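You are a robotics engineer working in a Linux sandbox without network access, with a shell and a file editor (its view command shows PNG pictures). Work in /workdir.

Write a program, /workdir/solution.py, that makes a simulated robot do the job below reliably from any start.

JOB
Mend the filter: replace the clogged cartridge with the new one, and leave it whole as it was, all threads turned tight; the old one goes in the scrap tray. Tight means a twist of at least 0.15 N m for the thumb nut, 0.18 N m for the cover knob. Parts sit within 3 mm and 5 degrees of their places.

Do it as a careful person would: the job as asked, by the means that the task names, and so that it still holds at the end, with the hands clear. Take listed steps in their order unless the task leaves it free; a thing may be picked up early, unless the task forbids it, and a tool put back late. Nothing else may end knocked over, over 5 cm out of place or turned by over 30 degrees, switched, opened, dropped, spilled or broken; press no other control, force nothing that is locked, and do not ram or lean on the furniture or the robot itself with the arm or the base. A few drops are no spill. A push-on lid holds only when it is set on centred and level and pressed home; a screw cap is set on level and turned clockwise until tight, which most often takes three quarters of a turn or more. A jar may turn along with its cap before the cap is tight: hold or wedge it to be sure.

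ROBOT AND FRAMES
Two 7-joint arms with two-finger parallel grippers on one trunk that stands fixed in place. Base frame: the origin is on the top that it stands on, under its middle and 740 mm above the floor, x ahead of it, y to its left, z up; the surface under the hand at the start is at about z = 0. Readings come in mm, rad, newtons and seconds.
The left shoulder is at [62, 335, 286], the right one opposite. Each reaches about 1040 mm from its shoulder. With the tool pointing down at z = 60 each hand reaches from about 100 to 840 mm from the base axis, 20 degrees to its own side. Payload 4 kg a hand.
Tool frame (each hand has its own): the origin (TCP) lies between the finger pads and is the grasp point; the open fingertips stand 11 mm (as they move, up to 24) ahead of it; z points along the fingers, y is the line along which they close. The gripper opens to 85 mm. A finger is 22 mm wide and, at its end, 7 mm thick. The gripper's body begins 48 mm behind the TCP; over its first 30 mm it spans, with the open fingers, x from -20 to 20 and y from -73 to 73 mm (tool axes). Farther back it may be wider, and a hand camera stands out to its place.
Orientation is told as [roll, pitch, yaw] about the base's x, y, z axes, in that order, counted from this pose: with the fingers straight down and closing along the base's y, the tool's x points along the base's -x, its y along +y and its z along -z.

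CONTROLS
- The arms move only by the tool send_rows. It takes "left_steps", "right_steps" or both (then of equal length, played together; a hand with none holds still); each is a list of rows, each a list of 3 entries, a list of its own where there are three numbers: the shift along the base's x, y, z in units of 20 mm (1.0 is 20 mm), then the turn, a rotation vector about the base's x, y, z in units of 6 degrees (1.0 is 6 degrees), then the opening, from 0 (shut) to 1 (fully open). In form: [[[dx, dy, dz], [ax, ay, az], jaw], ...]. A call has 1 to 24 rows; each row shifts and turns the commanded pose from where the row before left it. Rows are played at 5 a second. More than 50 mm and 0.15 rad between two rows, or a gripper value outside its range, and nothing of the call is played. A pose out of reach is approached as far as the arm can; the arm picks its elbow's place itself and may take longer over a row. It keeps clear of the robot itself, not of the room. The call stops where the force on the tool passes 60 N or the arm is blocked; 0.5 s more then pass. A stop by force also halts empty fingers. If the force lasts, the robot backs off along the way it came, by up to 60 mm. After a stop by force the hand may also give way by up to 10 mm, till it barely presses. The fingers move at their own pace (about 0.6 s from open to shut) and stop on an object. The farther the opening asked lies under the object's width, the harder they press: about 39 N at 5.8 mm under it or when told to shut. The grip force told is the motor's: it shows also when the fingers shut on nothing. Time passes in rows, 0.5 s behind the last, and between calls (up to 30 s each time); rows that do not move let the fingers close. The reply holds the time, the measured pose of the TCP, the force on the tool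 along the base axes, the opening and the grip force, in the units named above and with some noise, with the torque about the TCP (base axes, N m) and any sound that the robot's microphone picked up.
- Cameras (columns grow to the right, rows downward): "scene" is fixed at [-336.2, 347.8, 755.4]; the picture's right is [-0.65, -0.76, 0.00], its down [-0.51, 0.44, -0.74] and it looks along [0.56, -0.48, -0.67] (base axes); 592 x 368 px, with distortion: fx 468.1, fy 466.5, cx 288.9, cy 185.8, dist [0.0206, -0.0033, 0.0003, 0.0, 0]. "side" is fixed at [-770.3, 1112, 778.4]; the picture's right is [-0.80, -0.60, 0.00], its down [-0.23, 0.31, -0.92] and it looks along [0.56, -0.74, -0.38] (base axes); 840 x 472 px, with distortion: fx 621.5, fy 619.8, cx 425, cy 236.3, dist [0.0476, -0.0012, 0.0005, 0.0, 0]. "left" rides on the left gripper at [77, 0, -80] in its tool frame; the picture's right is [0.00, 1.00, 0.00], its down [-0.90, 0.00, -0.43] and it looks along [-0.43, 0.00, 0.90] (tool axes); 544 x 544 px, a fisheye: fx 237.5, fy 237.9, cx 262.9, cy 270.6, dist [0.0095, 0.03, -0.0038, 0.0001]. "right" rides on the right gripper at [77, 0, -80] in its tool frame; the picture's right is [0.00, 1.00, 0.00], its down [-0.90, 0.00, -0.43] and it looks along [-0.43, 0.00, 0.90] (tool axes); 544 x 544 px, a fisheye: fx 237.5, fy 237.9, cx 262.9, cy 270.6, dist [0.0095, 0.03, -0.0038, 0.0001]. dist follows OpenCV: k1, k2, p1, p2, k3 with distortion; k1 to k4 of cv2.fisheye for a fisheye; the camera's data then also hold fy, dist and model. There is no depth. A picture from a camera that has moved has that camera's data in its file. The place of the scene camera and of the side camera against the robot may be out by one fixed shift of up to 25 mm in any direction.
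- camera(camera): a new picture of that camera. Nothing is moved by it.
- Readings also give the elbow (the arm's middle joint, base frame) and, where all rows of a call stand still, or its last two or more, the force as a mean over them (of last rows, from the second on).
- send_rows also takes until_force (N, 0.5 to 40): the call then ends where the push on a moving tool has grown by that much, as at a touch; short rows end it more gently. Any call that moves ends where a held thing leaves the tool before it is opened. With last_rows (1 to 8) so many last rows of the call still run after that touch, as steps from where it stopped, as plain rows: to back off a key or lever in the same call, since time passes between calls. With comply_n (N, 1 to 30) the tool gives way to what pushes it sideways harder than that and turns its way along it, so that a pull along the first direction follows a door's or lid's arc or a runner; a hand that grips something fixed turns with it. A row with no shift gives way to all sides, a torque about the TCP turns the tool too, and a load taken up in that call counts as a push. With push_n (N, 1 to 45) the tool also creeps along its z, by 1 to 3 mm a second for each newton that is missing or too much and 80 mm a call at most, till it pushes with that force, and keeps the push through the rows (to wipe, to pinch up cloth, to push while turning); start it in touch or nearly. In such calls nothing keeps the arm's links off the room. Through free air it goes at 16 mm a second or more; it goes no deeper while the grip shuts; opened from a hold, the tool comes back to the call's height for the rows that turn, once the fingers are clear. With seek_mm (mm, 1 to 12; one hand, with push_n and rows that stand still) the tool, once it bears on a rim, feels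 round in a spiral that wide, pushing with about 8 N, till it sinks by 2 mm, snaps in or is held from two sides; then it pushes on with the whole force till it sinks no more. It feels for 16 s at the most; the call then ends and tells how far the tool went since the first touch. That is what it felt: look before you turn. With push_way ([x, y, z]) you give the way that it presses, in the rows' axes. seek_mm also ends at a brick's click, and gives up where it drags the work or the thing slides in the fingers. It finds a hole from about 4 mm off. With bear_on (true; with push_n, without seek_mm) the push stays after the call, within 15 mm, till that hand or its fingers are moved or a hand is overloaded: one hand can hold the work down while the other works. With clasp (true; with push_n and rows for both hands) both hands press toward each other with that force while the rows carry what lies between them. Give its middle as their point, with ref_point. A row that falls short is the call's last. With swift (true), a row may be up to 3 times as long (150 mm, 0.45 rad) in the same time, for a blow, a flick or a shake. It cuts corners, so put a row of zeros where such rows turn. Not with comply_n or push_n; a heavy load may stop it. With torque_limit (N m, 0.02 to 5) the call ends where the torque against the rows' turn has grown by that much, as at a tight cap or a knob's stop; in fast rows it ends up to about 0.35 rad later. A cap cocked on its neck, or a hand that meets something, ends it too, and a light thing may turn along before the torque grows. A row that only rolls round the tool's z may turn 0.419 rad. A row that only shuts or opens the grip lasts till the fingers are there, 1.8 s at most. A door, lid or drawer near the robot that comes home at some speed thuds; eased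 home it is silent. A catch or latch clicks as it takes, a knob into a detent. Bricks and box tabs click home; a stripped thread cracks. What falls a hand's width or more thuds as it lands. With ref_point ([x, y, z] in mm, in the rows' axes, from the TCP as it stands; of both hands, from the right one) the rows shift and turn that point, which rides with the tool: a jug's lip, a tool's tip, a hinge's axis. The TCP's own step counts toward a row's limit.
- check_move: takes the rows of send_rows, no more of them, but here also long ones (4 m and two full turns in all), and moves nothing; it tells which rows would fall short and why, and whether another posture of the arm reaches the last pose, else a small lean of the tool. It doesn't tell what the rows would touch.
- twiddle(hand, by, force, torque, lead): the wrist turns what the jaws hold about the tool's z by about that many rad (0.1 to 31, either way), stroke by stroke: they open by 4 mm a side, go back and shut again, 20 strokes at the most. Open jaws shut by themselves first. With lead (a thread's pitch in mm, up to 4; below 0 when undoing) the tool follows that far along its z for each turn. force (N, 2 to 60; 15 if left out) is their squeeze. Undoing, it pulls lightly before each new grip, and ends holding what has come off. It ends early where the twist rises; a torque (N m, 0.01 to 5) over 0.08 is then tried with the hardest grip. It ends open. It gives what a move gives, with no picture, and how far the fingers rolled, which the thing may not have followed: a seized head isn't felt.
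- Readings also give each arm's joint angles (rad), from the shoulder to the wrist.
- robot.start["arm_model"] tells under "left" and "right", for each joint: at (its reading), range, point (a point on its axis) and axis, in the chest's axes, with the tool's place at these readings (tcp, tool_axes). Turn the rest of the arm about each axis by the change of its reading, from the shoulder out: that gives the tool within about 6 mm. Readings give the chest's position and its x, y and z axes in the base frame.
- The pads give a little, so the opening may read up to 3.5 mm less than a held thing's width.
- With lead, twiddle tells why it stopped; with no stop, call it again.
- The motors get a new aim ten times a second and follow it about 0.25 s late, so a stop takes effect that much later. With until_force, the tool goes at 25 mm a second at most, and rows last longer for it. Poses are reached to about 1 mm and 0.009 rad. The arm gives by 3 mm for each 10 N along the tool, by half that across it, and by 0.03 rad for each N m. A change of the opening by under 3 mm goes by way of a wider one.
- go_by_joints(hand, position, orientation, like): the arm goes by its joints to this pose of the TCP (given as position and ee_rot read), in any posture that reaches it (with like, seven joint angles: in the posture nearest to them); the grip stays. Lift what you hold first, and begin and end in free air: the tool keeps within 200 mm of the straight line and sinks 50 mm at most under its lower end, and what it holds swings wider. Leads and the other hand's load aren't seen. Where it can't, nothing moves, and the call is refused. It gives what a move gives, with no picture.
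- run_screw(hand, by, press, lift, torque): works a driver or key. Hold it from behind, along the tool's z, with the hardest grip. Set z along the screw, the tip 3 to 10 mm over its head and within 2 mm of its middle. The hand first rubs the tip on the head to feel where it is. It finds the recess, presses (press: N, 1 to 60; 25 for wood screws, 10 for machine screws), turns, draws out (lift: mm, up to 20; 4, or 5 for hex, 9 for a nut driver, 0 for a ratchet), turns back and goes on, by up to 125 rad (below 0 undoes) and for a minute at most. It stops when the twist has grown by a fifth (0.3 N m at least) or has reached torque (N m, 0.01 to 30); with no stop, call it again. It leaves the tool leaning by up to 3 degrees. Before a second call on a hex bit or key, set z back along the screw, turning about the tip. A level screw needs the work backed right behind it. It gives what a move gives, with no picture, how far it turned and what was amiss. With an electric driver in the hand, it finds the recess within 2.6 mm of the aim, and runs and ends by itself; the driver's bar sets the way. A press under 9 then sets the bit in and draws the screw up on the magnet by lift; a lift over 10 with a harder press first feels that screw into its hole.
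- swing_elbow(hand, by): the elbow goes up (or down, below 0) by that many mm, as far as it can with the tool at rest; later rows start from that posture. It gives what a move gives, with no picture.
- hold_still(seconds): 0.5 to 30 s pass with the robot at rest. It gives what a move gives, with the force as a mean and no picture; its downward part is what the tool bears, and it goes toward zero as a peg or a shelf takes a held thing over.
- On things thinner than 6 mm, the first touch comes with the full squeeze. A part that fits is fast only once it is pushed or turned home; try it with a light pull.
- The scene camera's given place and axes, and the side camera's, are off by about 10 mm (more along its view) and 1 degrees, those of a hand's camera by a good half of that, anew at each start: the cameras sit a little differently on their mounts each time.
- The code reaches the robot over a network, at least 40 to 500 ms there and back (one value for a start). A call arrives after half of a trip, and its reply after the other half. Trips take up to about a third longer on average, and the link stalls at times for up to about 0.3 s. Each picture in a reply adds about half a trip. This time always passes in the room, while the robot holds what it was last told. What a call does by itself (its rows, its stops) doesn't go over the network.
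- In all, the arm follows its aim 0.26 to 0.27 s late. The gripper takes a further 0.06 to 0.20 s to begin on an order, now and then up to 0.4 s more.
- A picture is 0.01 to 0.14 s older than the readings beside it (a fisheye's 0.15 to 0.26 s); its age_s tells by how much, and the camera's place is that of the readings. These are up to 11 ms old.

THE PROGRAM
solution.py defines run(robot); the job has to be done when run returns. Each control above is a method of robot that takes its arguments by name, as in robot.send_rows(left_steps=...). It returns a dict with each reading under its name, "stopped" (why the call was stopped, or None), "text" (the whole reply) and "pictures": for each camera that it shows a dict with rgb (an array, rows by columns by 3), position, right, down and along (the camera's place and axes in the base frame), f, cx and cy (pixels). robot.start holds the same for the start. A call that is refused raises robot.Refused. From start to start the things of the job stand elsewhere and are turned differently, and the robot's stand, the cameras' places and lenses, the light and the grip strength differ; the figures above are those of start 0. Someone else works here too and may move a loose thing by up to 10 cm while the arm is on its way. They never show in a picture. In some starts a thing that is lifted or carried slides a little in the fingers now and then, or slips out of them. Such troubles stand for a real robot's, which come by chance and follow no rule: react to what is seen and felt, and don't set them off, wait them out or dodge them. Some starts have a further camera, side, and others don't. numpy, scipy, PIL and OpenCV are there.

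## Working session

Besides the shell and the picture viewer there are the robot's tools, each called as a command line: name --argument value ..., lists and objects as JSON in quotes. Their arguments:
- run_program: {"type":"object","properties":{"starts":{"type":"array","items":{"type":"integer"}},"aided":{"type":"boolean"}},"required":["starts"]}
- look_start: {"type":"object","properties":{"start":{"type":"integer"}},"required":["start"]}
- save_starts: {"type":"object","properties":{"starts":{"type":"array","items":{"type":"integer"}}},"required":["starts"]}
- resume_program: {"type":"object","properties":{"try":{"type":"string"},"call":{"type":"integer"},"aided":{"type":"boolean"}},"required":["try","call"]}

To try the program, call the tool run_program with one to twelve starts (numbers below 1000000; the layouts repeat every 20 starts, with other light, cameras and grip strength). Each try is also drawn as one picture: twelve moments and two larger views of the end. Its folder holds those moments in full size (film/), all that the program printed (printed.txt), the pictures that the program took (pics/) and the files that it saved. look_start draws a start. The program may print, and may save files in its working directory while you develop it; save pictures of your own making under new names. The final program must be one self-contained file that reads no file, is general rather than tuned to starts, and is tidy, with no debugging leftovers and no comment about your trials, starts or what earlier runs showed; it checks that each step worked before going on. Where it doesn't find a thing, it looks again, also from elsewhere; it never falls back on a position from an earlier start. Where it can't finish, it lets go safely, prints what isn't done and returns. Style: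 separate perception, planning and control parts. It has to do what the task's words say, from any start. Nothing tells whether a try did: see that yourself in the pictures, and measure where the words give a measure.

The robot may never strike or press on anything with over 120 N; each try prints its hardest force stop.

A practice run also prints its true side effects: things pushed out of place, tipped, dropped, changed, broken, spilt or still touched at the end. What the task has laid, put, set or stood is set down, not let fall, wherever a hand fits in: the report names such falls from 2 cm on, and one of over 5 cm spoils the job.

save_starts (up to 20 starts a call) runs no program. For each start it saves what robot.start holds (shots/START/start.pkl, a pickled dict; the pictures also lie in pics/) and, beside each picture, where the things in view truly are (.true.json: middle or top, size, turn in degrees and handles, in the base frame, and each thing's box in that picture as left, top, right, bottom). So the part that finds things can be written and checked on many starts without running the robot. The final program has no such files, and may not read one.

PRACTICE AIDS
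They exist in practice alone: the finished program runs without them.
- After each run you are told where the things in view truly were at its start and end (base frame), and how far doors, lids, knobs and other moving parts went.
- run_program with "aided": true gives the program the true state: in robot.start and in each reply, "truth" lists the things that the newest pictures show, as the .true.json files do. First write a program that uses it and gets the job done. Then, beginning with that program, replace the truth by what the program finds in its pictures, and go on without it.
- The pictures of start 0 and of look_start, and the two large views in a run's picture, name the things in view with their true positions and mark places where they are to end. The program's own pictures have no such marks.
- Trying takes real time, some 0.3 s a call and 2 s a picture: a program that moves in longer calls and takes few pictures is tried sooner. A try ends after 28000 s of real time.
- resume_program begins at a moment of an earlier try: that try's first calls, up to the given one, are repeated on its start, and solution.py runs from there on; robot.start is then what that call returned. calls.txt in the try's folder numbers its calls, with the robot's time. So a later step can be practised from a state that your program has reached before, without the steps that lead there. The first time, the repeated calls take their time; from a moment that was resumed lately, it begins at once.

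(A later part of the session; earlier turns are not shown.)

run_program --starts '[41,42,43,44,45,46]' --aided true

```text
start 41: the program ran to its end; ended at 1105 s after 591 calls; force stops 0; side effects: none; picture: runs/019_start41/film.png
truly, at the start (base frame, mm): new cartridge middle [252.0, 336.0, 16.0], turned -116.0 degrees; filter cover middle [297.0, 240.0, 67.0], turned -135.0 degrees; thumb nut middle [297.0, 240.0, 80.0], turned -135.0 degrees; cover knob middle [297.0, 240.0, 108.0], turned -135.0 degrees; clogged cartridge middle [297.0, 240.0, 58.0], turned -135.0 degrees; vac scrap top [373.0, 387.0, 4.0], turned -107.0 degrees; filter leaflet middle [407.0, 31.0, 133.0], turned -126.0 degrees; scrap tray middle [373.0, 387.0, 18.0], turned -107.0 degrees
truly, at the end (base frame, mm): new cartridge middle [298.0, 240.0, 58.0], turned -152.0 degrees; filter cover middle [297.0, 240.0, 67.0], turned -140.0 degrees; thumb nut middle [297.0, 240.0, 80.0], turned -156.0 degrees; cover knob middle [297.0, 240.0, 108.0], turned 54.0 degrees; clogged cartridge middle [375.0, 388.0, 20.0], turned 51.0 degrees; vac scrap top [373.0, 387.0, 4.0], turned -107.0 degrees
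returned at t=1105 calls=591 pics=62 cpu=37

start 42: the program ran to its end; ended at 671 s after 308 calls; force stops 0; side effects: none; picture: runs/019_start42/film.png
truly, at the start (base frame, mm): new cartridge middle [323.0, 60.0, 16.0], turned -177.0 degrees; filter cover middle [240.0, 130.0, 67.0], turned -90.0 degrees; thumb nut middle [240.0, 130.0, 80.0], turned -90.0 degrees; cover knob middle [240.0, 130.0, 108.0], turned -90.0 degrees; clogged cartridge middle [240.0, 130.0, 58.0], turned -90.0 degrees; vac scrap top [287.0, 388.0, 4.0], turned -104.0 degrees; filter leaflet middle [608.0, 141.0, 133.0], turned -102.0 degrees; scrap tray middle [287.0, 388.0, 18.0], turned -104.0 degrees; thread sealant tin middle [655.0, 590.0, 38.0], turned -76.0 degrees
truly, at the end (base frame, mm): new cartridge middle [239.0, 130.0, 58.0], turned -76.0 degrees; filter cover middle [241.0, 1.0, 31.0], turned -97.0 degrees; thumb nut middle [367.0, 157.0, 6.0], turned -15.0 degrees; cover knob middle [112.0, 128.0, 11.0], turned 111.0 degrees; clogged cartridge middle [291.0, 387.0, 20.0], turned 97.0 degrees; vac scrap top [287.0, 388.0, 4.0], turned -104.0 degrees; scrap tray middle [287.0, 388.0, 18.0], turned -104.0 degrees; filter leaflet middle [608.0, 141.0, 133.0], turned -102.0 degrees
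EXC t=668 call 306 Failure('the right hand did not get where it was sent (None)')

start 43: the program ran to its end; ended at 1045 s after 495 calls; force stops 0; side effects: none; picture: runs/019_start43/film.png
truly, at the start (base frame, mm): new cartridge middle [127.0, -183.0, 16.0], turned -140.0 degrees; filter cover middle [240.0, -220.0, 67.0], turned -90.0 degrees; thumb nut middle [240.0, -220.0, 80.0], turned -90.0 degrees; cover knob middle [240.0, -220.0, 108.0], turned -90.0 degrees; clogged cartridge middle [240.0, -220.0, 58.0], turned -90.0 degrees; vac scrap top [137.0, -2.0, 4.0], turned -100.0 degrees; filter leaflet middle [597.0, -278.0, 133.0], turned -78.0 degrees
truly, at the end (base frame, mm): new cartridge middle [240.0, -220.0, 58.0], turned -42.0 degrees; filter cover middle [240.0, -220.0, 67.0], turned -89.0 degrees; thumb nut middle [240.0, -220.0, 80.0], turned 111.0 degrees; cover knob middle [240.0, -220.0, 108.0], turned 105.0 degrees; clogged cartridge middle [137.0, -1.0, 20.0], turned -66.0 degrees; vac scrap top [137.0, -2.0, 4.0], turned -100.0 degrees
returned at t=1045 calls=495 pics=47 cpu=27

start 44: the program ran to its end; ended at 1015 s after 525 calls; force stops 0; side effects: none; picture: runs/019_start44/film.png
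truly, at the start (base frame, mm): new cartridge middle [124.0, 190.0, 16.0], turned 108.0 degrees; filter cover middle [297.0, 240.0, 67.0], turned -135.0 degrees; thumb nut middle [297.0, 240.0, 80.0], turned -135.0 degrees; cover knob middle [297.0, 240.0, 108.0], turned -135.0 degrees; clogged cartridge middle [297.0, 240.0, 58.0], turned -135.0 degrees; vac scrap top [391.0, 473.0, 4.0], turned -127.0 degrees; filter leaflet middle [539.0, 102.0, 133.0], turned -155.0 degrees; scrap tray middle [391.0, 473.0, 18.0], turned -127.0 degrees
truly, at the end (base frame, mm): new cartridge middle [298.0, 240.0, 58.0], turned 87.0 degrees; filter cover middle [296.0, 241.0, 67.0], turned -135.0 degrees; thumb nut middle [297.0, 240.0, 80.0], turned -116.0 degrees; cover knob middle [297.0, 240.0, 108.0], turned -1.0 degrees; clogged cartridge middle [390.0, 472.0, 20.0], turned -82.0 degrees; vac scrap top [391.0, 473.0, 4.0], turned -127.0 degrees
returned at t=1015 calls=525 pics=49 cpu=28

start 45: the program ran to its end; ended at 1061 s after 549 calls; force stops 0; side effects: none; picture: runs/019_start45/film.png
truly, at the start (base frame, mm): new cartridge middle [81.0, -201.0, 16.0], turned 129.0 degrees; filter cover middle [190.0, -70.0, 67.0], turned -90.0 degrees; thumb nut middle [190.0, -70.0, 80.0], turned -90.0 degrees; cover knob middle [190.0, -70.0, 108.0], turned -90.0 degrees; clogged cartridge middle [190.0, -70.0, 58.0], turned -90.0 degrees; vac scrap top [261.0, 150.0, 4.0], turned -55.0 degrees; filter leaflet middle [551.0, -196.0, 133.0], turned -101.0 degrees; scrap tray middle [261.0, 150.0, 18.0], turned -55.0 degrees; thread sealant tin middle [605.0, 390.0, 38.0], turned -76.0 degrees
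truly, at the end (base frame, mm): new cartridge middle [189.0, -69.0, 58.0], turned 87.0 degrees; filter cover middle [190.0, -70.0, 67.0], turned -90.0 degrees; thumb nut middle [190.0, -70.0, 80.0], turned -80.0 degrees; cover knob middle [190.0, -70.0, 108.0], turned 104.0 degrees; clogged cartridge middle [261.0, 149.0, 20.0], turned -2.0 degrees; vac scrap top [261.0, 150.0, 4.0], turned -55.0 degrees; scrap tray middle [261.0, 150.0, 18.0], turned -55.0 degrees
returned at t=1061 calls=549 pics=55 cpu=32

start 46: the program ran to its end; ended at 985 s after 546 calls; force stops 0; side effects: none; picture: runs/019_start46/film.png
truly, at the start (base frame, mm): new cartridge middle [77.0, 215.0, 16.0], turned -95.0 degrees; filter cover middle [297.0, 240.0, 67.0], turned -135.0 degrees; thumb nut middle [297.0, 240.0, 80.0], turned -135.0 degrees; cover knob middle [297.0, 240.0, 108.0], turned -135.0 degrees; clogged cartridge middle [297.0, 240.0, 58.0], turned -135.0 degrees; vac scrap top [509.0, 373.0, 4.0], turned -158.0 degrees; filter leaflet middle [367.0, 36.0, 133.0], turned -130.0 degrees; scrap tray middle [509.0, 373.0, 18.0], turned -158.0 degrees
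truly, at the end (base frame, mm): new cartridge middle [296.0, 241.0, 58.0], turned 3.0 degrees; filter cover middle [297.0, 240.0, 67.0], turned -135.0 degrees; thumb nut middle [297.0, 240.0, 80.0], turned -143.0 degrees; cover knob middle [297.0, 240.0, 108.0], turned 60.0 degrees; clogged cartridge middle [510.0, 371.0, 20.0], turned -137.0 degrees; vac scrap top [509.0, 373.0, 4.0], turned -158.0 degrees
returned at t=985 calls=546 pics=49 cpu=31
```

```bash
cd /workdir && wc -l src/*.py && cat src/a_head.py
```

```text
   70 src/a_head.py
  328 src/b_perception.py
  221 src/c_planning.py
  159 src/d_control.py
   76 src/dev.py
  237 src/e_crew.py
  163 src/f_job.py
 1254 total
"""Mend the vacuum filter: take it apart, swap the cartridge, scrap the old one and build it up tight.

Lengths are in mm, angles in rad, forces in N, and places in the base frame, with the bench at z = 0.
The file has four parts: perception, planning, control, and the job that ties them together.
"""
from itertools import islice
from typing import NamedTuple

import cv2
import numpy as np
from scipy import ndimage
from scipy.optimize import least_squares
from scipy.spatial.transform import Rotation


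class Part(NamedTuple):
    """A part of the filter: a body of revolution with a bore for the stud."""
    name: str
    colour: str
    radius: float
    height: float
    bore: float         # radius of the ring that shows in the middle of its top
    width: float        # what the jaws read when they hold it
    grip: float         # height of the TCP over its foot when it is held
    seat: float         # height of its foot in the whole filter
    squeeze: float      # how far under its width the jaws are sent
    pitch: float = 0.0
    twist: float = 0.0  # N m that count as tight
    lobes: int = 0


KNOB = Part('cover knob', 'red', 15.3, 22, 5.2, 29.4, 28, 97, 29, pitch=1.0, twist=0.18, lobes=6)
COVER = Part('cover', 'clear', 26, 61, 3.5, 51, 56, 36, 9)
NUT = Part('thumb nut', 'yellow', 16, 12, 5, 31.5, 25.5, 74, 31, pitch=1.5, twist=0.15)
OLD = Part('clogged cartridge', 'brown', 17, 32, 6.5, 33.5, 36, 42, 16)
NEW = Part('new cartridge', 'white', 17, 32, 6.5, 33.5, 36, 42, 16)

STUD_TIP = 109.0
BLOCK_RADIUS, BLOCK_HEIGHT = 72.0, 42.0
TRAY_SIZE, TRAY_HEIGHT, TRAY_FLOOR = np.array([130.0, 100.0]), 35.0, 4.0


class Failure(Exception):
    """A step of the job did not work."""


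class Lost(Failure):
    """A part is not where it should be."""

    def __init__(self, part):
        super().__init__(f'the {part.name} is not where it should be')
        self.part = part


def unit(angle):
    return np.stack([np.cos(angle), np.sin(angle)], -1)


def at_height(xy, z):
    xy = np.asarray(xy, float)
    return np.concatenate([xy, np.broadcast_to(z, xy.shape[:-1])[..., None]], -1)


def wrapped(angle, period=2 * np.pi):
    return (angle + period / 2) % period - period / 2


def apart(a, b):
    return np.linalg.norm(np.asarray(a)[..., :2] - np.asarray(b)[..., :2], axis=-1)
```

```bash
cd /workdir && cat src/d_control.py
```

```text
# ======================================================================================================
# Control
# ======================================================================================================

FULL_OPENING = 85.0
POSE_ZERO = Rotation.from_euler('y', np.pi)


class Slipped(Failure):
    """The part that a hand held has left it."""

    def __init__(self, hand, part):
        super().__init__(f'the {part.name} slipped out of the fingers')
        self.hand, self.part = hand, part


class Hand:
    """One arm. It keeps track of the pose that it was last sent to, since rows count from there."""

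    def __init__(self, robot, side):
        self.robot, self.side, self.reply = robot, side, robot.start
        self.outward = 1 if side == 'left' else -1
        self.base = (np.array(robot.start['chest position']) + robot.start['arm_model'][side]['point'][0])[:2]
        self.lens = Lens()
        self.opening = min(FULL_OPENING, self.read('width'))
        self.held, self.grip_tilt = None, 0.0
        self.pose = pose_at(self.base, 0, bearing(self.base, self.read('position')))
        self.take_measured()

    def read(self, name):
        return np.array(self.reply[f'{self.side}_{name}'], float)

    def measured(self):
        axes = Rotation.from_euler('xyz', self.read('ee_rot')) * POSE_ZERO
        across, along = axes.apply([[0, 1, 0], [0, 0, 1]])
        heading = self.pose[3] + wrapped(np.arctan2(across[0], -across[1]) - self.pose[3])
        return np.r_[self.read('position'), heading, np.arctan2(along[:2] @ unit(heading), -along[2])], axes

    def take_measured(self):
        self.pose, self.axes = self.measured()

    def assume(self, pose):
        self.pose, self.axes = np.array(pose), axes_of(pose)

    def rows_through(self, poses):
        rows, position, axes = [], self.pose[:3], self.axes
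        for pose in poses:
            turn = (axes_of(pose) * axes.inv()).as_rotvec()
            rows.append([((pose[:3] - position) / 20).tolist(), (turn / np.radians(6)).tolist(),
                         float(self.opening / FULL_OPENING)])
            position, axes = pose[:3], axes_of(pose)
        return rows

    def can_pass(self, corners):
        """Whether the arm can follow these corners without meeting a joint's end or the robot itself."""
        for coarseness in (1, 1.5, 2.5, 4):
            poses = np.concatenate([sweep(a, b, self.base, 90 * coarseness, 0.55 * coarseness)
                                    for a, b in zip([self.pose, *corners], corners)])
            if len(poses) <= 24:
                break
        try:
            reply = self.robot.check_move(**{f'{self.side}_steps': self.rows_through(poses)})
        except self.robot.Refused:
            return False
        return 'fall short' not in reply['text']

    def play(self, poses, **options):
        """Sends the arm through the poses, a row each. Returns why it stopped early, or None."""
        for first in range(0, len(poses), 24):
            batch = poses[first:first + 24]
            self.reply = self.robot.send_rows(**{f'{self.side}_steps': self.rows_through(batch)}, **options)
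            self.assume(batch[-1])
            stopped = self.reply['stopped']
            if not stopped and 'out of reach' in self.reply['text']:
                stopped = 'out of reach'
            if stopped or 'push_n' in options:
                self.take_measured()
            if self.held and self.read('width') < self.held.width - 6:
                part, self.held = self.held, None
                raise Slipped(self, part)
            if stopped:
                return stopped
        return None

    def move(self, goal, pause=0):
        """A move through free air, which has to arrive."""
        poses = sweep(self.pose, goal, self.base, 30 if self.held else 45, 0.14)
        stopped = self.play([*poses, *[goal] * pause])
        if stopped or np.linalg.norm(self.read('position') - goal[:3]) > 8:
            self.take_measured()
            raise Failure(f'the {self.side} hand did not get where it was sent ({stopped})')

    def true_up(self):
        """Takes out most of what the measured pose is off from the wanted one, if that is more than the joints' play."""
        wanted = self.pose
        error = self.measured()[0] - wanted
        if np.linalg.norm(error[:3]) > 1.4 or np.linalg.norm(error[3:]) > 0.018:
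            self.assume(wanted + 0.7 * error)
            self.play([wanted] * 2)

    def feel(self, goal, force=4.0, pace=4.0):
        """Moves slowly in a line until something holds the hand back. Returns whether it did."""
        start, way = self.pose, goal - self.pose
        count = int(np.ceil(np.linalg.norm(way[:3]) / pace + np.linalg.norm(way[3:]) / 0.1))
        stopped = self.play(np.linspace(start, goal, count + 2)[1:], until_force=force)
        if stopped and 'as was asked' in stopped:
            self.assume(start + way * ((self.pose - start)[:3] @ way[:3]) / (way[:3] @ way[:3]))
        return bool(stopped)

    def seek(self):
        """Feels round for the hole while the held part bears on the stud."""
        self.play([self.pose] * 3, push_n=8, seek_mm=4)

    def roll(self, heading, pace=0.39, rise=0.0, **options):
        """Turns about the upright tool's axis. Returns why it stopped early, or None."""
        goal = pose_at(self.pose, self.pose[2] + rise, heading, self.pose[4])
        count = int(np.ceil(abs(heading - self.pose[3]) / pace))
        return self.play([self.pose, *np.linspace(self.pose, goal, count + 1)[1:]], **options)

    def set_jaws(self, opening):
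        self.opening = float(np.clip(opening, 0, FULL_OPENING))
        row = [[0, 0, 0], [0, 0, 0], self.opening / FULL_OPENING]
        self.reply = self.robot.send_rows(**{f'{self.side}_steps': [row]})

    def grip(self, part):
        """Shuts the jaws on a part. Returns whether something of its width is between them."""
        self.set_jaws(part.width - part.squeeze)
        self.held = part if -4 < self.read('width') - part.width < 6 else None
        self.grip_tilt = self.pose[4]
        return self.held is not None

    def release(self, opening):
        self.held = None
        self.set_jaws(opening)

    def is_held_back(self):
        """Tries with a light pull whether the part in the jaws is fast."""
        return self.feel(raised(self.pose, 7), force=6, pace=1.5)

    def twist(self):
        """The clockwise torque that the hand puts on what it holds."""
        return float(self.read('torque')[2])

    def reposture(self, goal):
        """Goes by the joints to an untwisted pose, with the elbow straight over the line to the foot."""
        spin = self.robot.start['arm_model'][self.side]['axis'][0][2]
        like = [spin * bearing(self.base, goal), -0.15, 0.0, 1.7, 0.0, 1.6, 0.0]
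        self.reply = self.robot.go_by_joints(
            hand=self.side, position=goal[:3].tolist(), like=[float(angle) for angle in like],
            orientation=(axes_of(goal) * POSE_ZERO.inv()).as_euler('xyz').tolist())
        self.pose = goal
        self.take_measured()
        if np.linalg.norm(self.pose[:3] - goal[:3]) > 10:
            raise Failure(f'the {self.side} arm did not get into its working posture')

    def picture(self):
        return self.robot.camera(camera=self.side)['pictures'][self.side]
```

```bash
cd /workdir && cat src/e_crew.py
```

```text
# ======================================================================================================
# Handling: the two hands at the bench
# ======================================================================================================

TILTS = (0.0, -0.35, -0.7, 0.35)


class Crew:
    """The worker is the hand that is better placed for the filter; the helper brings and takes what it
    can't reach. While one of them is in use, the other rests out of its way."""

    def __init__(self, robot):
        self.hands = [Hand(robot, side) for side in ('left', 'right')]
        self.worker, self.helper = self.hands
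        self.bench = Bench([hand.base for hand in self.hands])
        self.resting = set()

    # ---- getting about

    def go(self, hand, goal, then=()):
        """Takes a hand to a pose from which it can go on through further ones. Returns whether it could."""
        for corners in islice(clear_routes(self.bench, hand.base, hand.pose, goal, hand.opening, hand.held), 6):
            if hand.can_pass([*corners, *then]):
                for corner in corners[:-1]:
                    if not (np.allclose(corner, hand.pose, atol=0.5) or np.allclose(corner, goal)):
                        hand.move(corner)
                hand.move(goal, pause=2)
                return True
        return False

    def approach(self, hand, options, over):
        """Takes a hand over the first of these poses that it can get down to. Returns that pose, or None."""
        return next((pose for pose in options if self.go(hand, over(pose), then=[pose])), None)

    def rest(self, hand):
        if hand in self.resting:
            return
        radius, way, z = (220, -0.35, 430) if hand is self.worker else (280, 1.2, 480)
        goal = polar_pose(hand.base, radius, way * hand.outward, z)
        if not self.go(hand, goal):
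            hand.play(sweep(hand.pose, at_least(hand.pose, 330), hand.base, 30, 0.14))
        hand.reposture(goal)
        self.resting.add(hand)

    def use(self, hand):
        self.rest(self.helper if hand is self.worker else self.worker)
        self.resting.discard(hand)

    # ---- looking

    def look(self, hand):
        picture = hand.picture()
        return View(picture, hand.lens, self.bench.sample_points(picture['position']))

    def survey(self):
        """Finds the filter, the new cartridge and the tray from high above, and then the filter exactly."""
        for hand in self.hands:
            hand.opening = FULL_OPENING
            hand.play(sweep(hand.pose, at_least(hand.pose, 400), hand.base, 30, 0.14))
        for hand in sorted(self.hands, key=lambda hand: hand.outward * hand.pose[1]):
            hand.reposture(polar_pose(hand.base, 248, -0.7 * hand.outward, 400))
        views = []
        for way, twist in ((-0.7, 0), (-1.1, 0.9), (-0.3, -0.9), (-0.7, 1.8), (-0.7, -1.8)):
            for hand in self.hands:
                hand.move(polar_pose(hand.base, 248, way * hand.outward, 400, twist * hand.outward), pause=2)
                views.append(self.look(hand))
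            filter_likeness, stud = likely_places(views, filter_score, KNOB.seat + KNOB.height)[0]
            cartridge_likeness, place = likely_places(views, lambda view: part_score(view, NEW), NEW.height)[0]
            tray = find_tray(views)
            if tray and min(filter_likeness, cartridge_likeness) > 0.5:
                break
        if not tray or min(filter_likeness, cartridge_likeness) < 0.2:
            raise Failure('the filter, the new cartridge and the tray were not all found')
        self.bench.stud, self.bench.tray, self.bench.loose[NEW] = stud, tray, place
        self.worker, self.helper = sorted(self.hands, key=lambda hand: abs(apart(hand.base, stud) - 480))
        self.bench.chart(views)
        self.study_knob(self.helper)
        if not any(self.study_knob(self.worker) < 1 for _ in range(3)):
            raise Failure('the knob could not be measured')
        self.bench.tray = find_tray(views) or tray
        self.bench.loose[NEW] = likely_places(views, lambda view: part_score(view, NEW), NEW.height)[0][1]
        self.bench.chart(views)

    def study_knob(self, hand):
        """Finds the filter's axis, and how the hand's camera sits on its mount, from views all round the knob.
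        Returns by how much the views then still differ."""
        self.use(hand)
        top, place, views, fixes = KNOB.seat + KNOB.height, self.bench.stud, [], []
        for over, twist in ((110, 0), (70, 1.6), (38, 1.6), (38, 0), (38, -1.6), (80, -1.6), (60, 0)):
            if self.go(hand, pose_at(place, top + over, bearing(hand.base, place) + twist)):
                view = self.look(hand)
                fix = fit_part(view, KNOB, place, KNOB.seat, reach=14 if fixes else 24)
                if fix.sure:
                    views.append(view)
                    fixes.append(fix)
                    place = np.mean([fix.place for fix in fixes], 0)
        if len(fixes) < 4:
            return np.inf
        self.bench.stud = hand.lens.calibrate([view.picture for view in views],
                                              [at_height(fix.place, top) for fix in fixes])
        places = [fit_part(view, KNOB, self.bench.stud, KNOB.seat, reach=3).place for view in views]
        return float(np.median(apart(places, self.bench.stud)))

    def locate(self, hand, part):
        """Looks for a part on the bench round where it was last seen. Returns a fix, or None."""
        last = self.bench.loose[part]
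        for z, twists in ((120, (0, 0.8, -0.8)), (170, (1.6, -1.6, 0.8)), (170, (-1.6, -0.8, 0))):
            if any(self.go(hand, pose) for pose in vantages(hand.base, last, part.height + z, twists)):
                fix = spot_part(self.look(hand), part, last, 150)
                if fix:
                    self.bench.loose[part] = fix.place
                    return fix
        return None

    def locate_tray(self, hand):
        """Looks for the tray round where it was last seen."""
        for twists in ((0, 0.8, -0.8), (1.6, -1.6, 0.8), (-1.6, -0.8, 0)):
            last = self.bench.tray.centre
            short = last - 70 * unit(bearing(hand.base, last) + twists[0])
            if any(self.go(hand, pose) for pose in vantages(hand.base, short, 190, twists)):
                tray = find_tray([self.look(hand)])
                if tray:
                    self.bench.tray = tray
                    return
        raise Failure('the scrap tray was not found again')

    # ---- taking and leaving

    def can_take(self, hand, part, place, foot=0.0, tilt=0.0):
        return next(grip_options(self.bench, hand.base, part, place, foot, tilt), None) is not None

    def close_on(self, hand, part, pose):
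        """Comes down on a part along the fingers and grips it. Returns whether it is held."""
        hand.move(backed_off(pose, 45))
        if not hand.feel(pose):
            hand.true_up()
            if hand.grip(part):
                return True
            hand.release(opening_for(part))
        hand.move(backed_off(pose, HOVER))
        return False

    def pick(self, hand, part, tilt=0.0):
        """Takes a part up from the bench. Returns False if this hand can't get at it so."""
        for _ in range(5):
            if not self.can_take(hand, part, self.bench.loose[part], tilt=tilt):
                return False
            self.use(hand)
            hand.opening = opening_for(part)
            fix = self.locate(hand, part)
            if not fix:
                raise Lost(part)
            options = grip_options(self.bench, hand.base, part, fix.place, 0, tilt, fix.phase)
            pose = self.approach(hand, options, lambda pose: backed_off(pose, HOVER))
            if pose is None:
                return False
            near = fit_part(self.look(hand), part, fix.place, 0, reach=8)
            if near.sure and self.close_on(
                    hand, part, grip_pose(part, near.place, 0, on_flats(pose[3], part, near.phase), tilt)):
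                del self.bench.loose[part]
                hand.move(raised(hand.pose, 40))
                return True
        raise Failure(f'the {part.name} could not be gripped')

    def lower(self, hand, pose):
        """Lowers the held part till it stands and lets go. Returns False if it met something too soon."""
        part, over = hand.held, hand.pose
        if hand.feel(raised(pose, 14)) or not hand.feel(raised(pose, -6), pace=2):
            hand.move(over)
            return False
        hand.release(part.width + 16)
        hand.move(backed_off(hand.pose, HOVER), pause=2)
        return True

    def put_down(self, hand, taker=None, tilt=0.0):
        """Stands the held part on a free spot where the taker, or else the same hand, can take it with this tilt."""
        part, taker = hand.held, taker or hand
        for spot in self.bench.free_spots(part, [(hand.base, hand.grip_tilt), (taker.base, tilt)]):
            if not self.can_take(taker, part, spot, tilt=tilt):
                continue
            pose = self.approach(hand, grip_options(self.bench, hand.base, part, spot, 0, hand.grip_tilt),
                                 lambda pose: raised(pose, 90))
            if pose is None:
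                continue
            if share_of(self.look(hand), 'plain', spot, part.radius + 10, 0) > 0.8 and self.lower(hand, pose):
                fix = fit_part(self.look(hand), part, spot, 0)
                self.bench.loose[part] = fix.place if fix.sure else spot
                if not fix.sure:
                    raise Lost(part)
                return
        raise Failure(f'there is no free spot for the {part.name}')

    def fetch(self, part, hand, tilt=0.0):
        """Gets a part into a hand with this tilt, if need be by way of a better spot. Returns whether it did."""
        for _ in range(3):
            for holder in self.hands:
                if holder.held and holder is hand and abs(hand.grip_tilt - tilt) < 0.05:
                    return True
                if holder.held:
                    self.put_down(holder, hand, tilt)
            if self.pick(hand, part, tilt):
                return True
            ways = [(other, lean) for lean in TILTS for other in self.hands if (other, lean) != (hand, tilt)]
            if not any(self.pick(other, part, lean) for other, lean in ways):
                break
        return False

    def put_in_tray(self, hand):
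        """Stands the held part in the middle of the tray. Returns False if this hand can't get there so."""
        part, tilt = hand.held, hand.grip_tilt
        for _ in range(4):
            if not self.can_take(hand, part, self.bench.tray.centre, TRAY_FLOOR, tilt):
                return False
            self.locate_tray(hand)
            centre = self.bench.tray.centre
            pose = self.approach(hand, grip_options(self.bench, hand.base, part, centre, TRAY_FLOOR, tilt),
                                 lambda pose: raised(pose, 90))
            if pose is None:
                return False
            if share_of(self.look(hand), 'red', centre, 36, TRAY_FLOOR) > 0.8 and self.lower(hand, pose):
                view = self.look(hand)
                if not fit_part(view, part, centre, TRAY_FLOOR).sure:
                    self.bench.loose[part] = centre
                    raise Lost(part)
                return True
        raise Failure(f'the {part.name} could not be set down in the tray')

    def scrap(self, part):
        """Gets a part that a hand holds, or that stands on the bench, into the tray."""
        for tilt in TILTS:
            for hand in (self.worker, self.helper):
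                if (self.can_take(hand, part, self.bench.tray.centre, TRAY_FLOOR, tilt)
                        and self.fetch(part, hand, tilt) and self.put_in_tray(hand)):
                    return
        raise Failure('the scrap tray is out of reach')
```

```bash
cd /workdir && cat src/f_job.py src/dev.py
```

```text
# ======================================================================================================
# The job
# ======================================================================================================

TURN = 2 * np.pi
OVER_STUD = 135.0
MOST_TURNS = 12


class Filter:
    """The work at the stud, all of it done by the worker."""

    def __init__(self, crew):
        self.crew, self.bench, self.hand = crew, crew.bench, crew.worker
        self.undone = {}

    def pose(self, part, foot, heading):
        return grip_pose(part, self.bench.stud, foot, heading)

    def come_over(self, part):
        """Brings the worker over the stud, at the height that clears it with this part, and looks."""
        self.crew.use(self.hand)
        self.hand.opening = self.hand.opening if self.hand.held else opening_for(part)
        options = grip_options(self.bench, self.hand.base, part, self.bench.stud, part.seat)
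        if self.crew.approach(self.hand, options, lambda pose: at_least(pose, OVER_STUD + part.grip)) is None:
            raise Failure('the filter is out of reach')
        return self.crew.look(self.hand)

    def plan_strokes(self, part, phase):
        for low, high in stroke_options(self.bench, self.hand.base, part, phase):
            if self.hand.can_pass([self.pose(part, OVER_STUD, low), self.pose(part, part.seat, low),
                                   self.pose(part, part.seat, high), self.pose(part, OVER_STUD, high)]):
                return low, high
        raise Failure(f'the wrist has no room to turn the {part.name}')

    def regrip(self, part, foot, heading):
        """Lets go of a part on its thread, winds the wrist to a heading and grips it again."""
        hand, pose = self.hand, self.pose(part, foot, heading)
        hand.release(part.width + 16)
        if hand.roll(heading) or hand.play([pose] * 2):
            raise Failure('the wrist could not be wound back')
        hand.true_up()
        if not hand.grip(part):
            raise Failure(f'the {part.name} is not on its thread')

    def take_off(self, part):
        """Takes the top part off the stud."""
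        hand, fix = self.hand, fit_part(self.come_over(part), part, self.bench.stud, part.seat, reach=5)
        if part.pitch:
            low, high = self.plan_strokes(part, fix.phase)
            hand.roll(low)
        if not self.crew.close_on(hand, part, self.pose(part, part.seat, hand.pose[3])):
            raise Failure(f'the {part.name} could not be gripped on the filter')
        if part.pitch:
            self.unscrew(part, low, high)
        if hand.feel(at_least(hand.pose, OVER_STUD + part.grip), force=10):
            raise Failure(f'the {part.name} does not come off')
        if part.pitch:
            hand.roll((low + high) / 2)

    def unscrew(self, part, low, high):
        """Turns the held part back till a light pull lifts it; notes how far it was turned while still fast."""
        hand, turned = self.hand, 0.0
        while turned < MOST_TURNS * TURN:
            if hand.roll(high, rise=part.pitch * (high - low) / TURN, torque_limit=1.0):
                break
            if not hand.is_held_back():
                self.undone.setdefault(part, turned)
                return
            turned += high - low
            self.regrip(part, part.seat + part.pitch * turned / TURN, low)
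        raise Failure(f'the {part.name} does not come undone')

    def slide_on(self, part, foot):
        """Lowers the held part over the stud till its foot bears at about this height."""
        hand = self.hand
        home = self.pose(part, foot, hand.pose[3])
        for _ in range(3):
            hand.move(at_least(home, STUD_TIP + 10 + part.grip), pause=1)
            hand.true_up()
            touched = hand.feel(raised(home, -6), pace=2)
            if touched and hand.pose[2] > home[2] + 3:
                hand.seek()
                if hand.pose[2] > home[2] + 3:
                    touched = hand.feel(raised(hand.pose, home[2] - hand.pose[2] - 6), pace=2)
            if touched and hand.pose[2] <= home[2] + 3:
                return
            hand.feel(at_least(hand.pose, STUD_TIP + 10 + part.grip), force=10)
        raise Failure(f'the {part.name} does not go over the stud')

    def put_on(self, part):
        """Puts the held part in its place on the filter, and makes it tight if it has a thread."""
        hand = self.hand
        view = self.come_over(part)
        fit_part(view, part, hand.read('position')[:2], hand.read('position')[2] - part.grip)
        if part.pitch:
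            self.screw_on(part)
        else:
            self.slide_on(part, part.seat)
        hand.release(part.width + 16)
        hand.move(at_least(hand.pose, TOWER + 40))
        if part.pitch:
            hand.roll(bearing(hand.base, self.bench.stud))
        fix = fit_part(self.come_over(part), part, self.bench.stud, part.seat, reach=6)
        if part.colour != 'clear' and not (fix.sure and apart(fix.place, self.bench.stud) < 3):
            raise Failure(f'the {part.name} does not sit in its place')

    def screw_on(self, part):
        hand, (low, high) = self.hand, self.plan_strokes(part, None)
        for _ in range(3):
            hand.roll(high)
            self.slide_on(part, part.seat + part.pitch * (self.undone[part] / TURN + 0.3))
            hand.roll(low, push_n=4)
            if hand.is_held_back():
                return self.screw_down(part, low, high, turned=high - low)
            hand.feel(at_least(hand.pose, OVER_STUD + part.grip), force=10)
        raise Failure(f'the thread of the {part.name} does not catch')

    def screw_down(self, part, low, high, turned):
        """Turns quickly as far as the part was undone, nearly, and slowly from there till it is tight."""
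        hand, undone, snug = self.hand, self.undone[part], False
        while turned < undone + 3 * TURN:
            start = on_flats(high, part, hand.pose[3])
            self.regrip(part, part.seat + part.pitch * max(0.0, undone - turned) / TURN, start)
            if snug and self.tighten(part):
                if turned < undone - TURN:
                    raise Failure(f'the {part.name} jams on its thread')
                return
            quick = min(undone - 0.4 * TURN - turned, hand.pose[3] - low)
            snug = quick > 0.4 and hand.roll(hand.pose[3] - quick, rise=-part.pitch * quick / TURN, torque_limit=0.2)
            if not snug and hand.pose[3] > low + 0.1:
                snug = hand.roll(low, pace=0.07, torque_limit=0.12) or hand.twist() > 0.12
            turned += start - hand.pose[3]
        raise Failure(f'the {part.name} does not get tight')

    def tighten(self, part):
        """Turns on in small steps till three readings show twice the twist that is asked for, or the fingers
        slide. Returns whether the part is tight."""
        twists = [0.0] * 3
        for step in range(30):
            self.hand.roll(self.hand.pose[3] - 0.04)
            twists = sorted([*twists, self.hand.twist()])[1:]
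            if twists[0] > 2 * part.twist or (step > 8 and twists[0] < 0.07):
                break
        return twists[0] > 1.3 * part.twist


def run(robot):
    crew = Crew(robot)
    crew.survey()
    work = Filter(crew)
    for part in (KNOB, COVER, NUT):
        work.take_off(part)
        crew.put_down(crew.worker)
    work.take_off(OLD)
    crew.scrap(OLD)
    for part in (NEW, NUT, COVER, KNOB):
        if not crew.fetch(part, crew.worker):
            raise Failure(f'the {part.name} is out of reach')
        work.put_on(part)
    crew.rest(crew.worker)
import pickle as _pk, time as _tm, traceback as _tb, inspect as _ins
np.set_printoptions(precision=2, suppress=True, linewidth=200)
_LOG = []
_NAMES = {'cover knob': 'K', 'filter cover': 'C', 'thumb nut': 'N', 'clogged cartridge': 'O', 'new cartridge': 'W', 'vac scrap': 'T'}
_KEY = {'cover knob': 'K', 'cover': 'C', 'thumb nut': 'N', 'clogged cartridge': 'O', 'new cartridge': 'W'}
_TRUTH = {}
def _log(*a):
    with open('log.txt', 'a') as f: f.write(' '.join(str(x) for x in a) + '\n')
def _f(v, n=1): return ','.join(('%.' + str(n) + 'f') % x for x in v)
class _Robot:
    def __init__(s, robot):
        s._r = robot; s.start = robot.start; s.Refused = robot.Refused; s.n = 0; s.pics = 0; s.clock = 0
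    def __getattr__(s, name):
        def call(**k):
            s.n += 1
            who = [f.function for f in _ins.stack(0)[1:6] if f.function not in ('play', '<genexpr>', '<lambda>', 'wrap')][:2]
            try: r = getattr(s._r, name)(**k)
            except Exception as e:
                _log(' ', s.n, name, 'REFUSED', str(e)[:300]); raise
            side = k.get('hand') or k.get('camera') or next((x[:-6] for x in k if x.endswith('_steps')), None) or s.side
            s.side = side
            if name == 'camera':
                _TRUTH.clear(); out = []
                for t in r.get('truth') or []:
                    if t['name'] in _NAMES:
                        _TRUTH[_NAMES[t['name']]] = t
                        out.append('%s%s' % (_NAMES[t['name']], _f(t.get('centre', t.get('top')), 0)) + ('/t%d' % t['tilt'] if t.get('tilt') else '') + ('/y%d' % t['yaw'] if t['name'] in ('cover knob', 'vac scrap', 'thumb nut') else ''))
                s.pics += 1
                P = dict(r['pictures'][side]); P['truth'] = r.get('truth'); P['mount'] = next(h.lens.mount for h in _CREW[0].hands if h.side == side)
                _pk.dump(P, open('p%03d.pkl' % s.n, 'wb'))
                _log(' ', s.n, 'PIC', side, ' '.join(out))
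            elif name == 'check_move':
                if 'fall short' in r['text']: _log(' ', s.n, 'check NO', r['text'][:200].replace('\n', ' '))
            else:
                s.clock = r['clock']
                o = {a: b for a, b in k.items() if not a.endswith('_steps') and a not in ('hand', 'like', 'position', 'orientation')}
                rows = next((len(b) for a, b in k.items() if a.endswith('_steps')), '')
                extra = [l for l in r['text'].split('\n') if not l.startswith(('left', 'right', 'chest', 'clock', 'stopped'))]
                _log(' ', s.n, 't%.0f' % r['clock'], side[0].upper(), '<'.join(who), rows, *('%s=%s' % x for x in o.items()), 'p', _f(r[side + '_position']), 'r', _f(r[side + '_ee_rot'], 3),
                     'F', _f(r.get(side + '_mean force', r[side + '_wrist_force'])), 'Tz', r[side + '_torque'][2], 'w', r[side + '_width'], 'q', _f(r[side + '_joint angles']) + ',' + _f(r[side + '_elbow'], 0),
                     ('STOP ' + r['stopped'][11:75]) if r['stopped'] else '', ' | '.join(extra)[:200])
            return r
        return call
_CREW = []
def _trace(cls, *names):
    for name in names:
        def make(f, name):
            def wrap(self, *a, **k):
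                if isinstance(self, Crew) and not _CREW: _CREW.append(self)
                _log('#', name, *[getattr(x, 'name', None) or getattr(x, 'side', None) or x for x in a], k and {a: getattr(b, 'side', b) for a, b in k.items()} or '')
                r = f(self, *a, **k)
                if r is not None and not hasattr(r, 'picture'): _log('#', name, '->', r)
                if name in ('study_knob', 'survey'): _log('#  stud', self.bench.stud, 'worker', self.worker.side, [h.lens.mount * [1, 1, 1, 57, 57, 57] for h in self.hands], self.bench.tray, self.bench.loose.values())
                if name == 'locate_tray': _log('#  tray', self.bench.tray)
                return r
            return wrap
        if hasattr(cls, name): setattr(cls, name, make(getattr(cls, name), name))
_trace(Crew, 'survey', 'study_knob', 'locate_tray', 'pick', 'put_down', 'fetch', 'put_in_tray', 'scrap', 'search', 'stand_up', 'recover')
_trace(Filter, 'take_off', 'put_on', 'slide_on', 'plan_strokes', 'tighten', 'screw_down')
_fit_part = fit_part
def fit_part(view, part, guess, foot, reach=10):
    fix = _fit_part(view, part, guess, foot, reach)
    t = _TRUTH.get(_KEY[part.name])
    _log('   fit', part.name, 'foot %.1f' % foot, 'at', _f(fix.place), 'guess-off', _f(fix.place - np.asarray(guess)[:2]), 'ph %.0f e %.2f c %.2f' % (np.degrees(fix.phase) % 60, fix.edges, fix.colour), '' if fix.sure else 'UNSURE',
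         ('err ' + _f(fix.place - t['centre'][:2]) + ' truefoot %d' % t['foot_top_z'][0]) if t else '')
    return fix
_run = run
def run(robot):
    r = _Robot(robot); t = _tm.process_time()
    try:
        _run(r)
        print('returned at t=%.0f calls=%d pics=%d cpu=%.0f' % (r.clock, r.n, r.pics, _tm.process_time() - t))
    except Exception as e:
        _log(_tb.format_exc())
        print('EXC t=%.0f call %d' % (r.clock, r.n), repr(e)[:200])
        for _ in range(1): r.hold_still(seconds=1); r.camera(camera=r.side)
```

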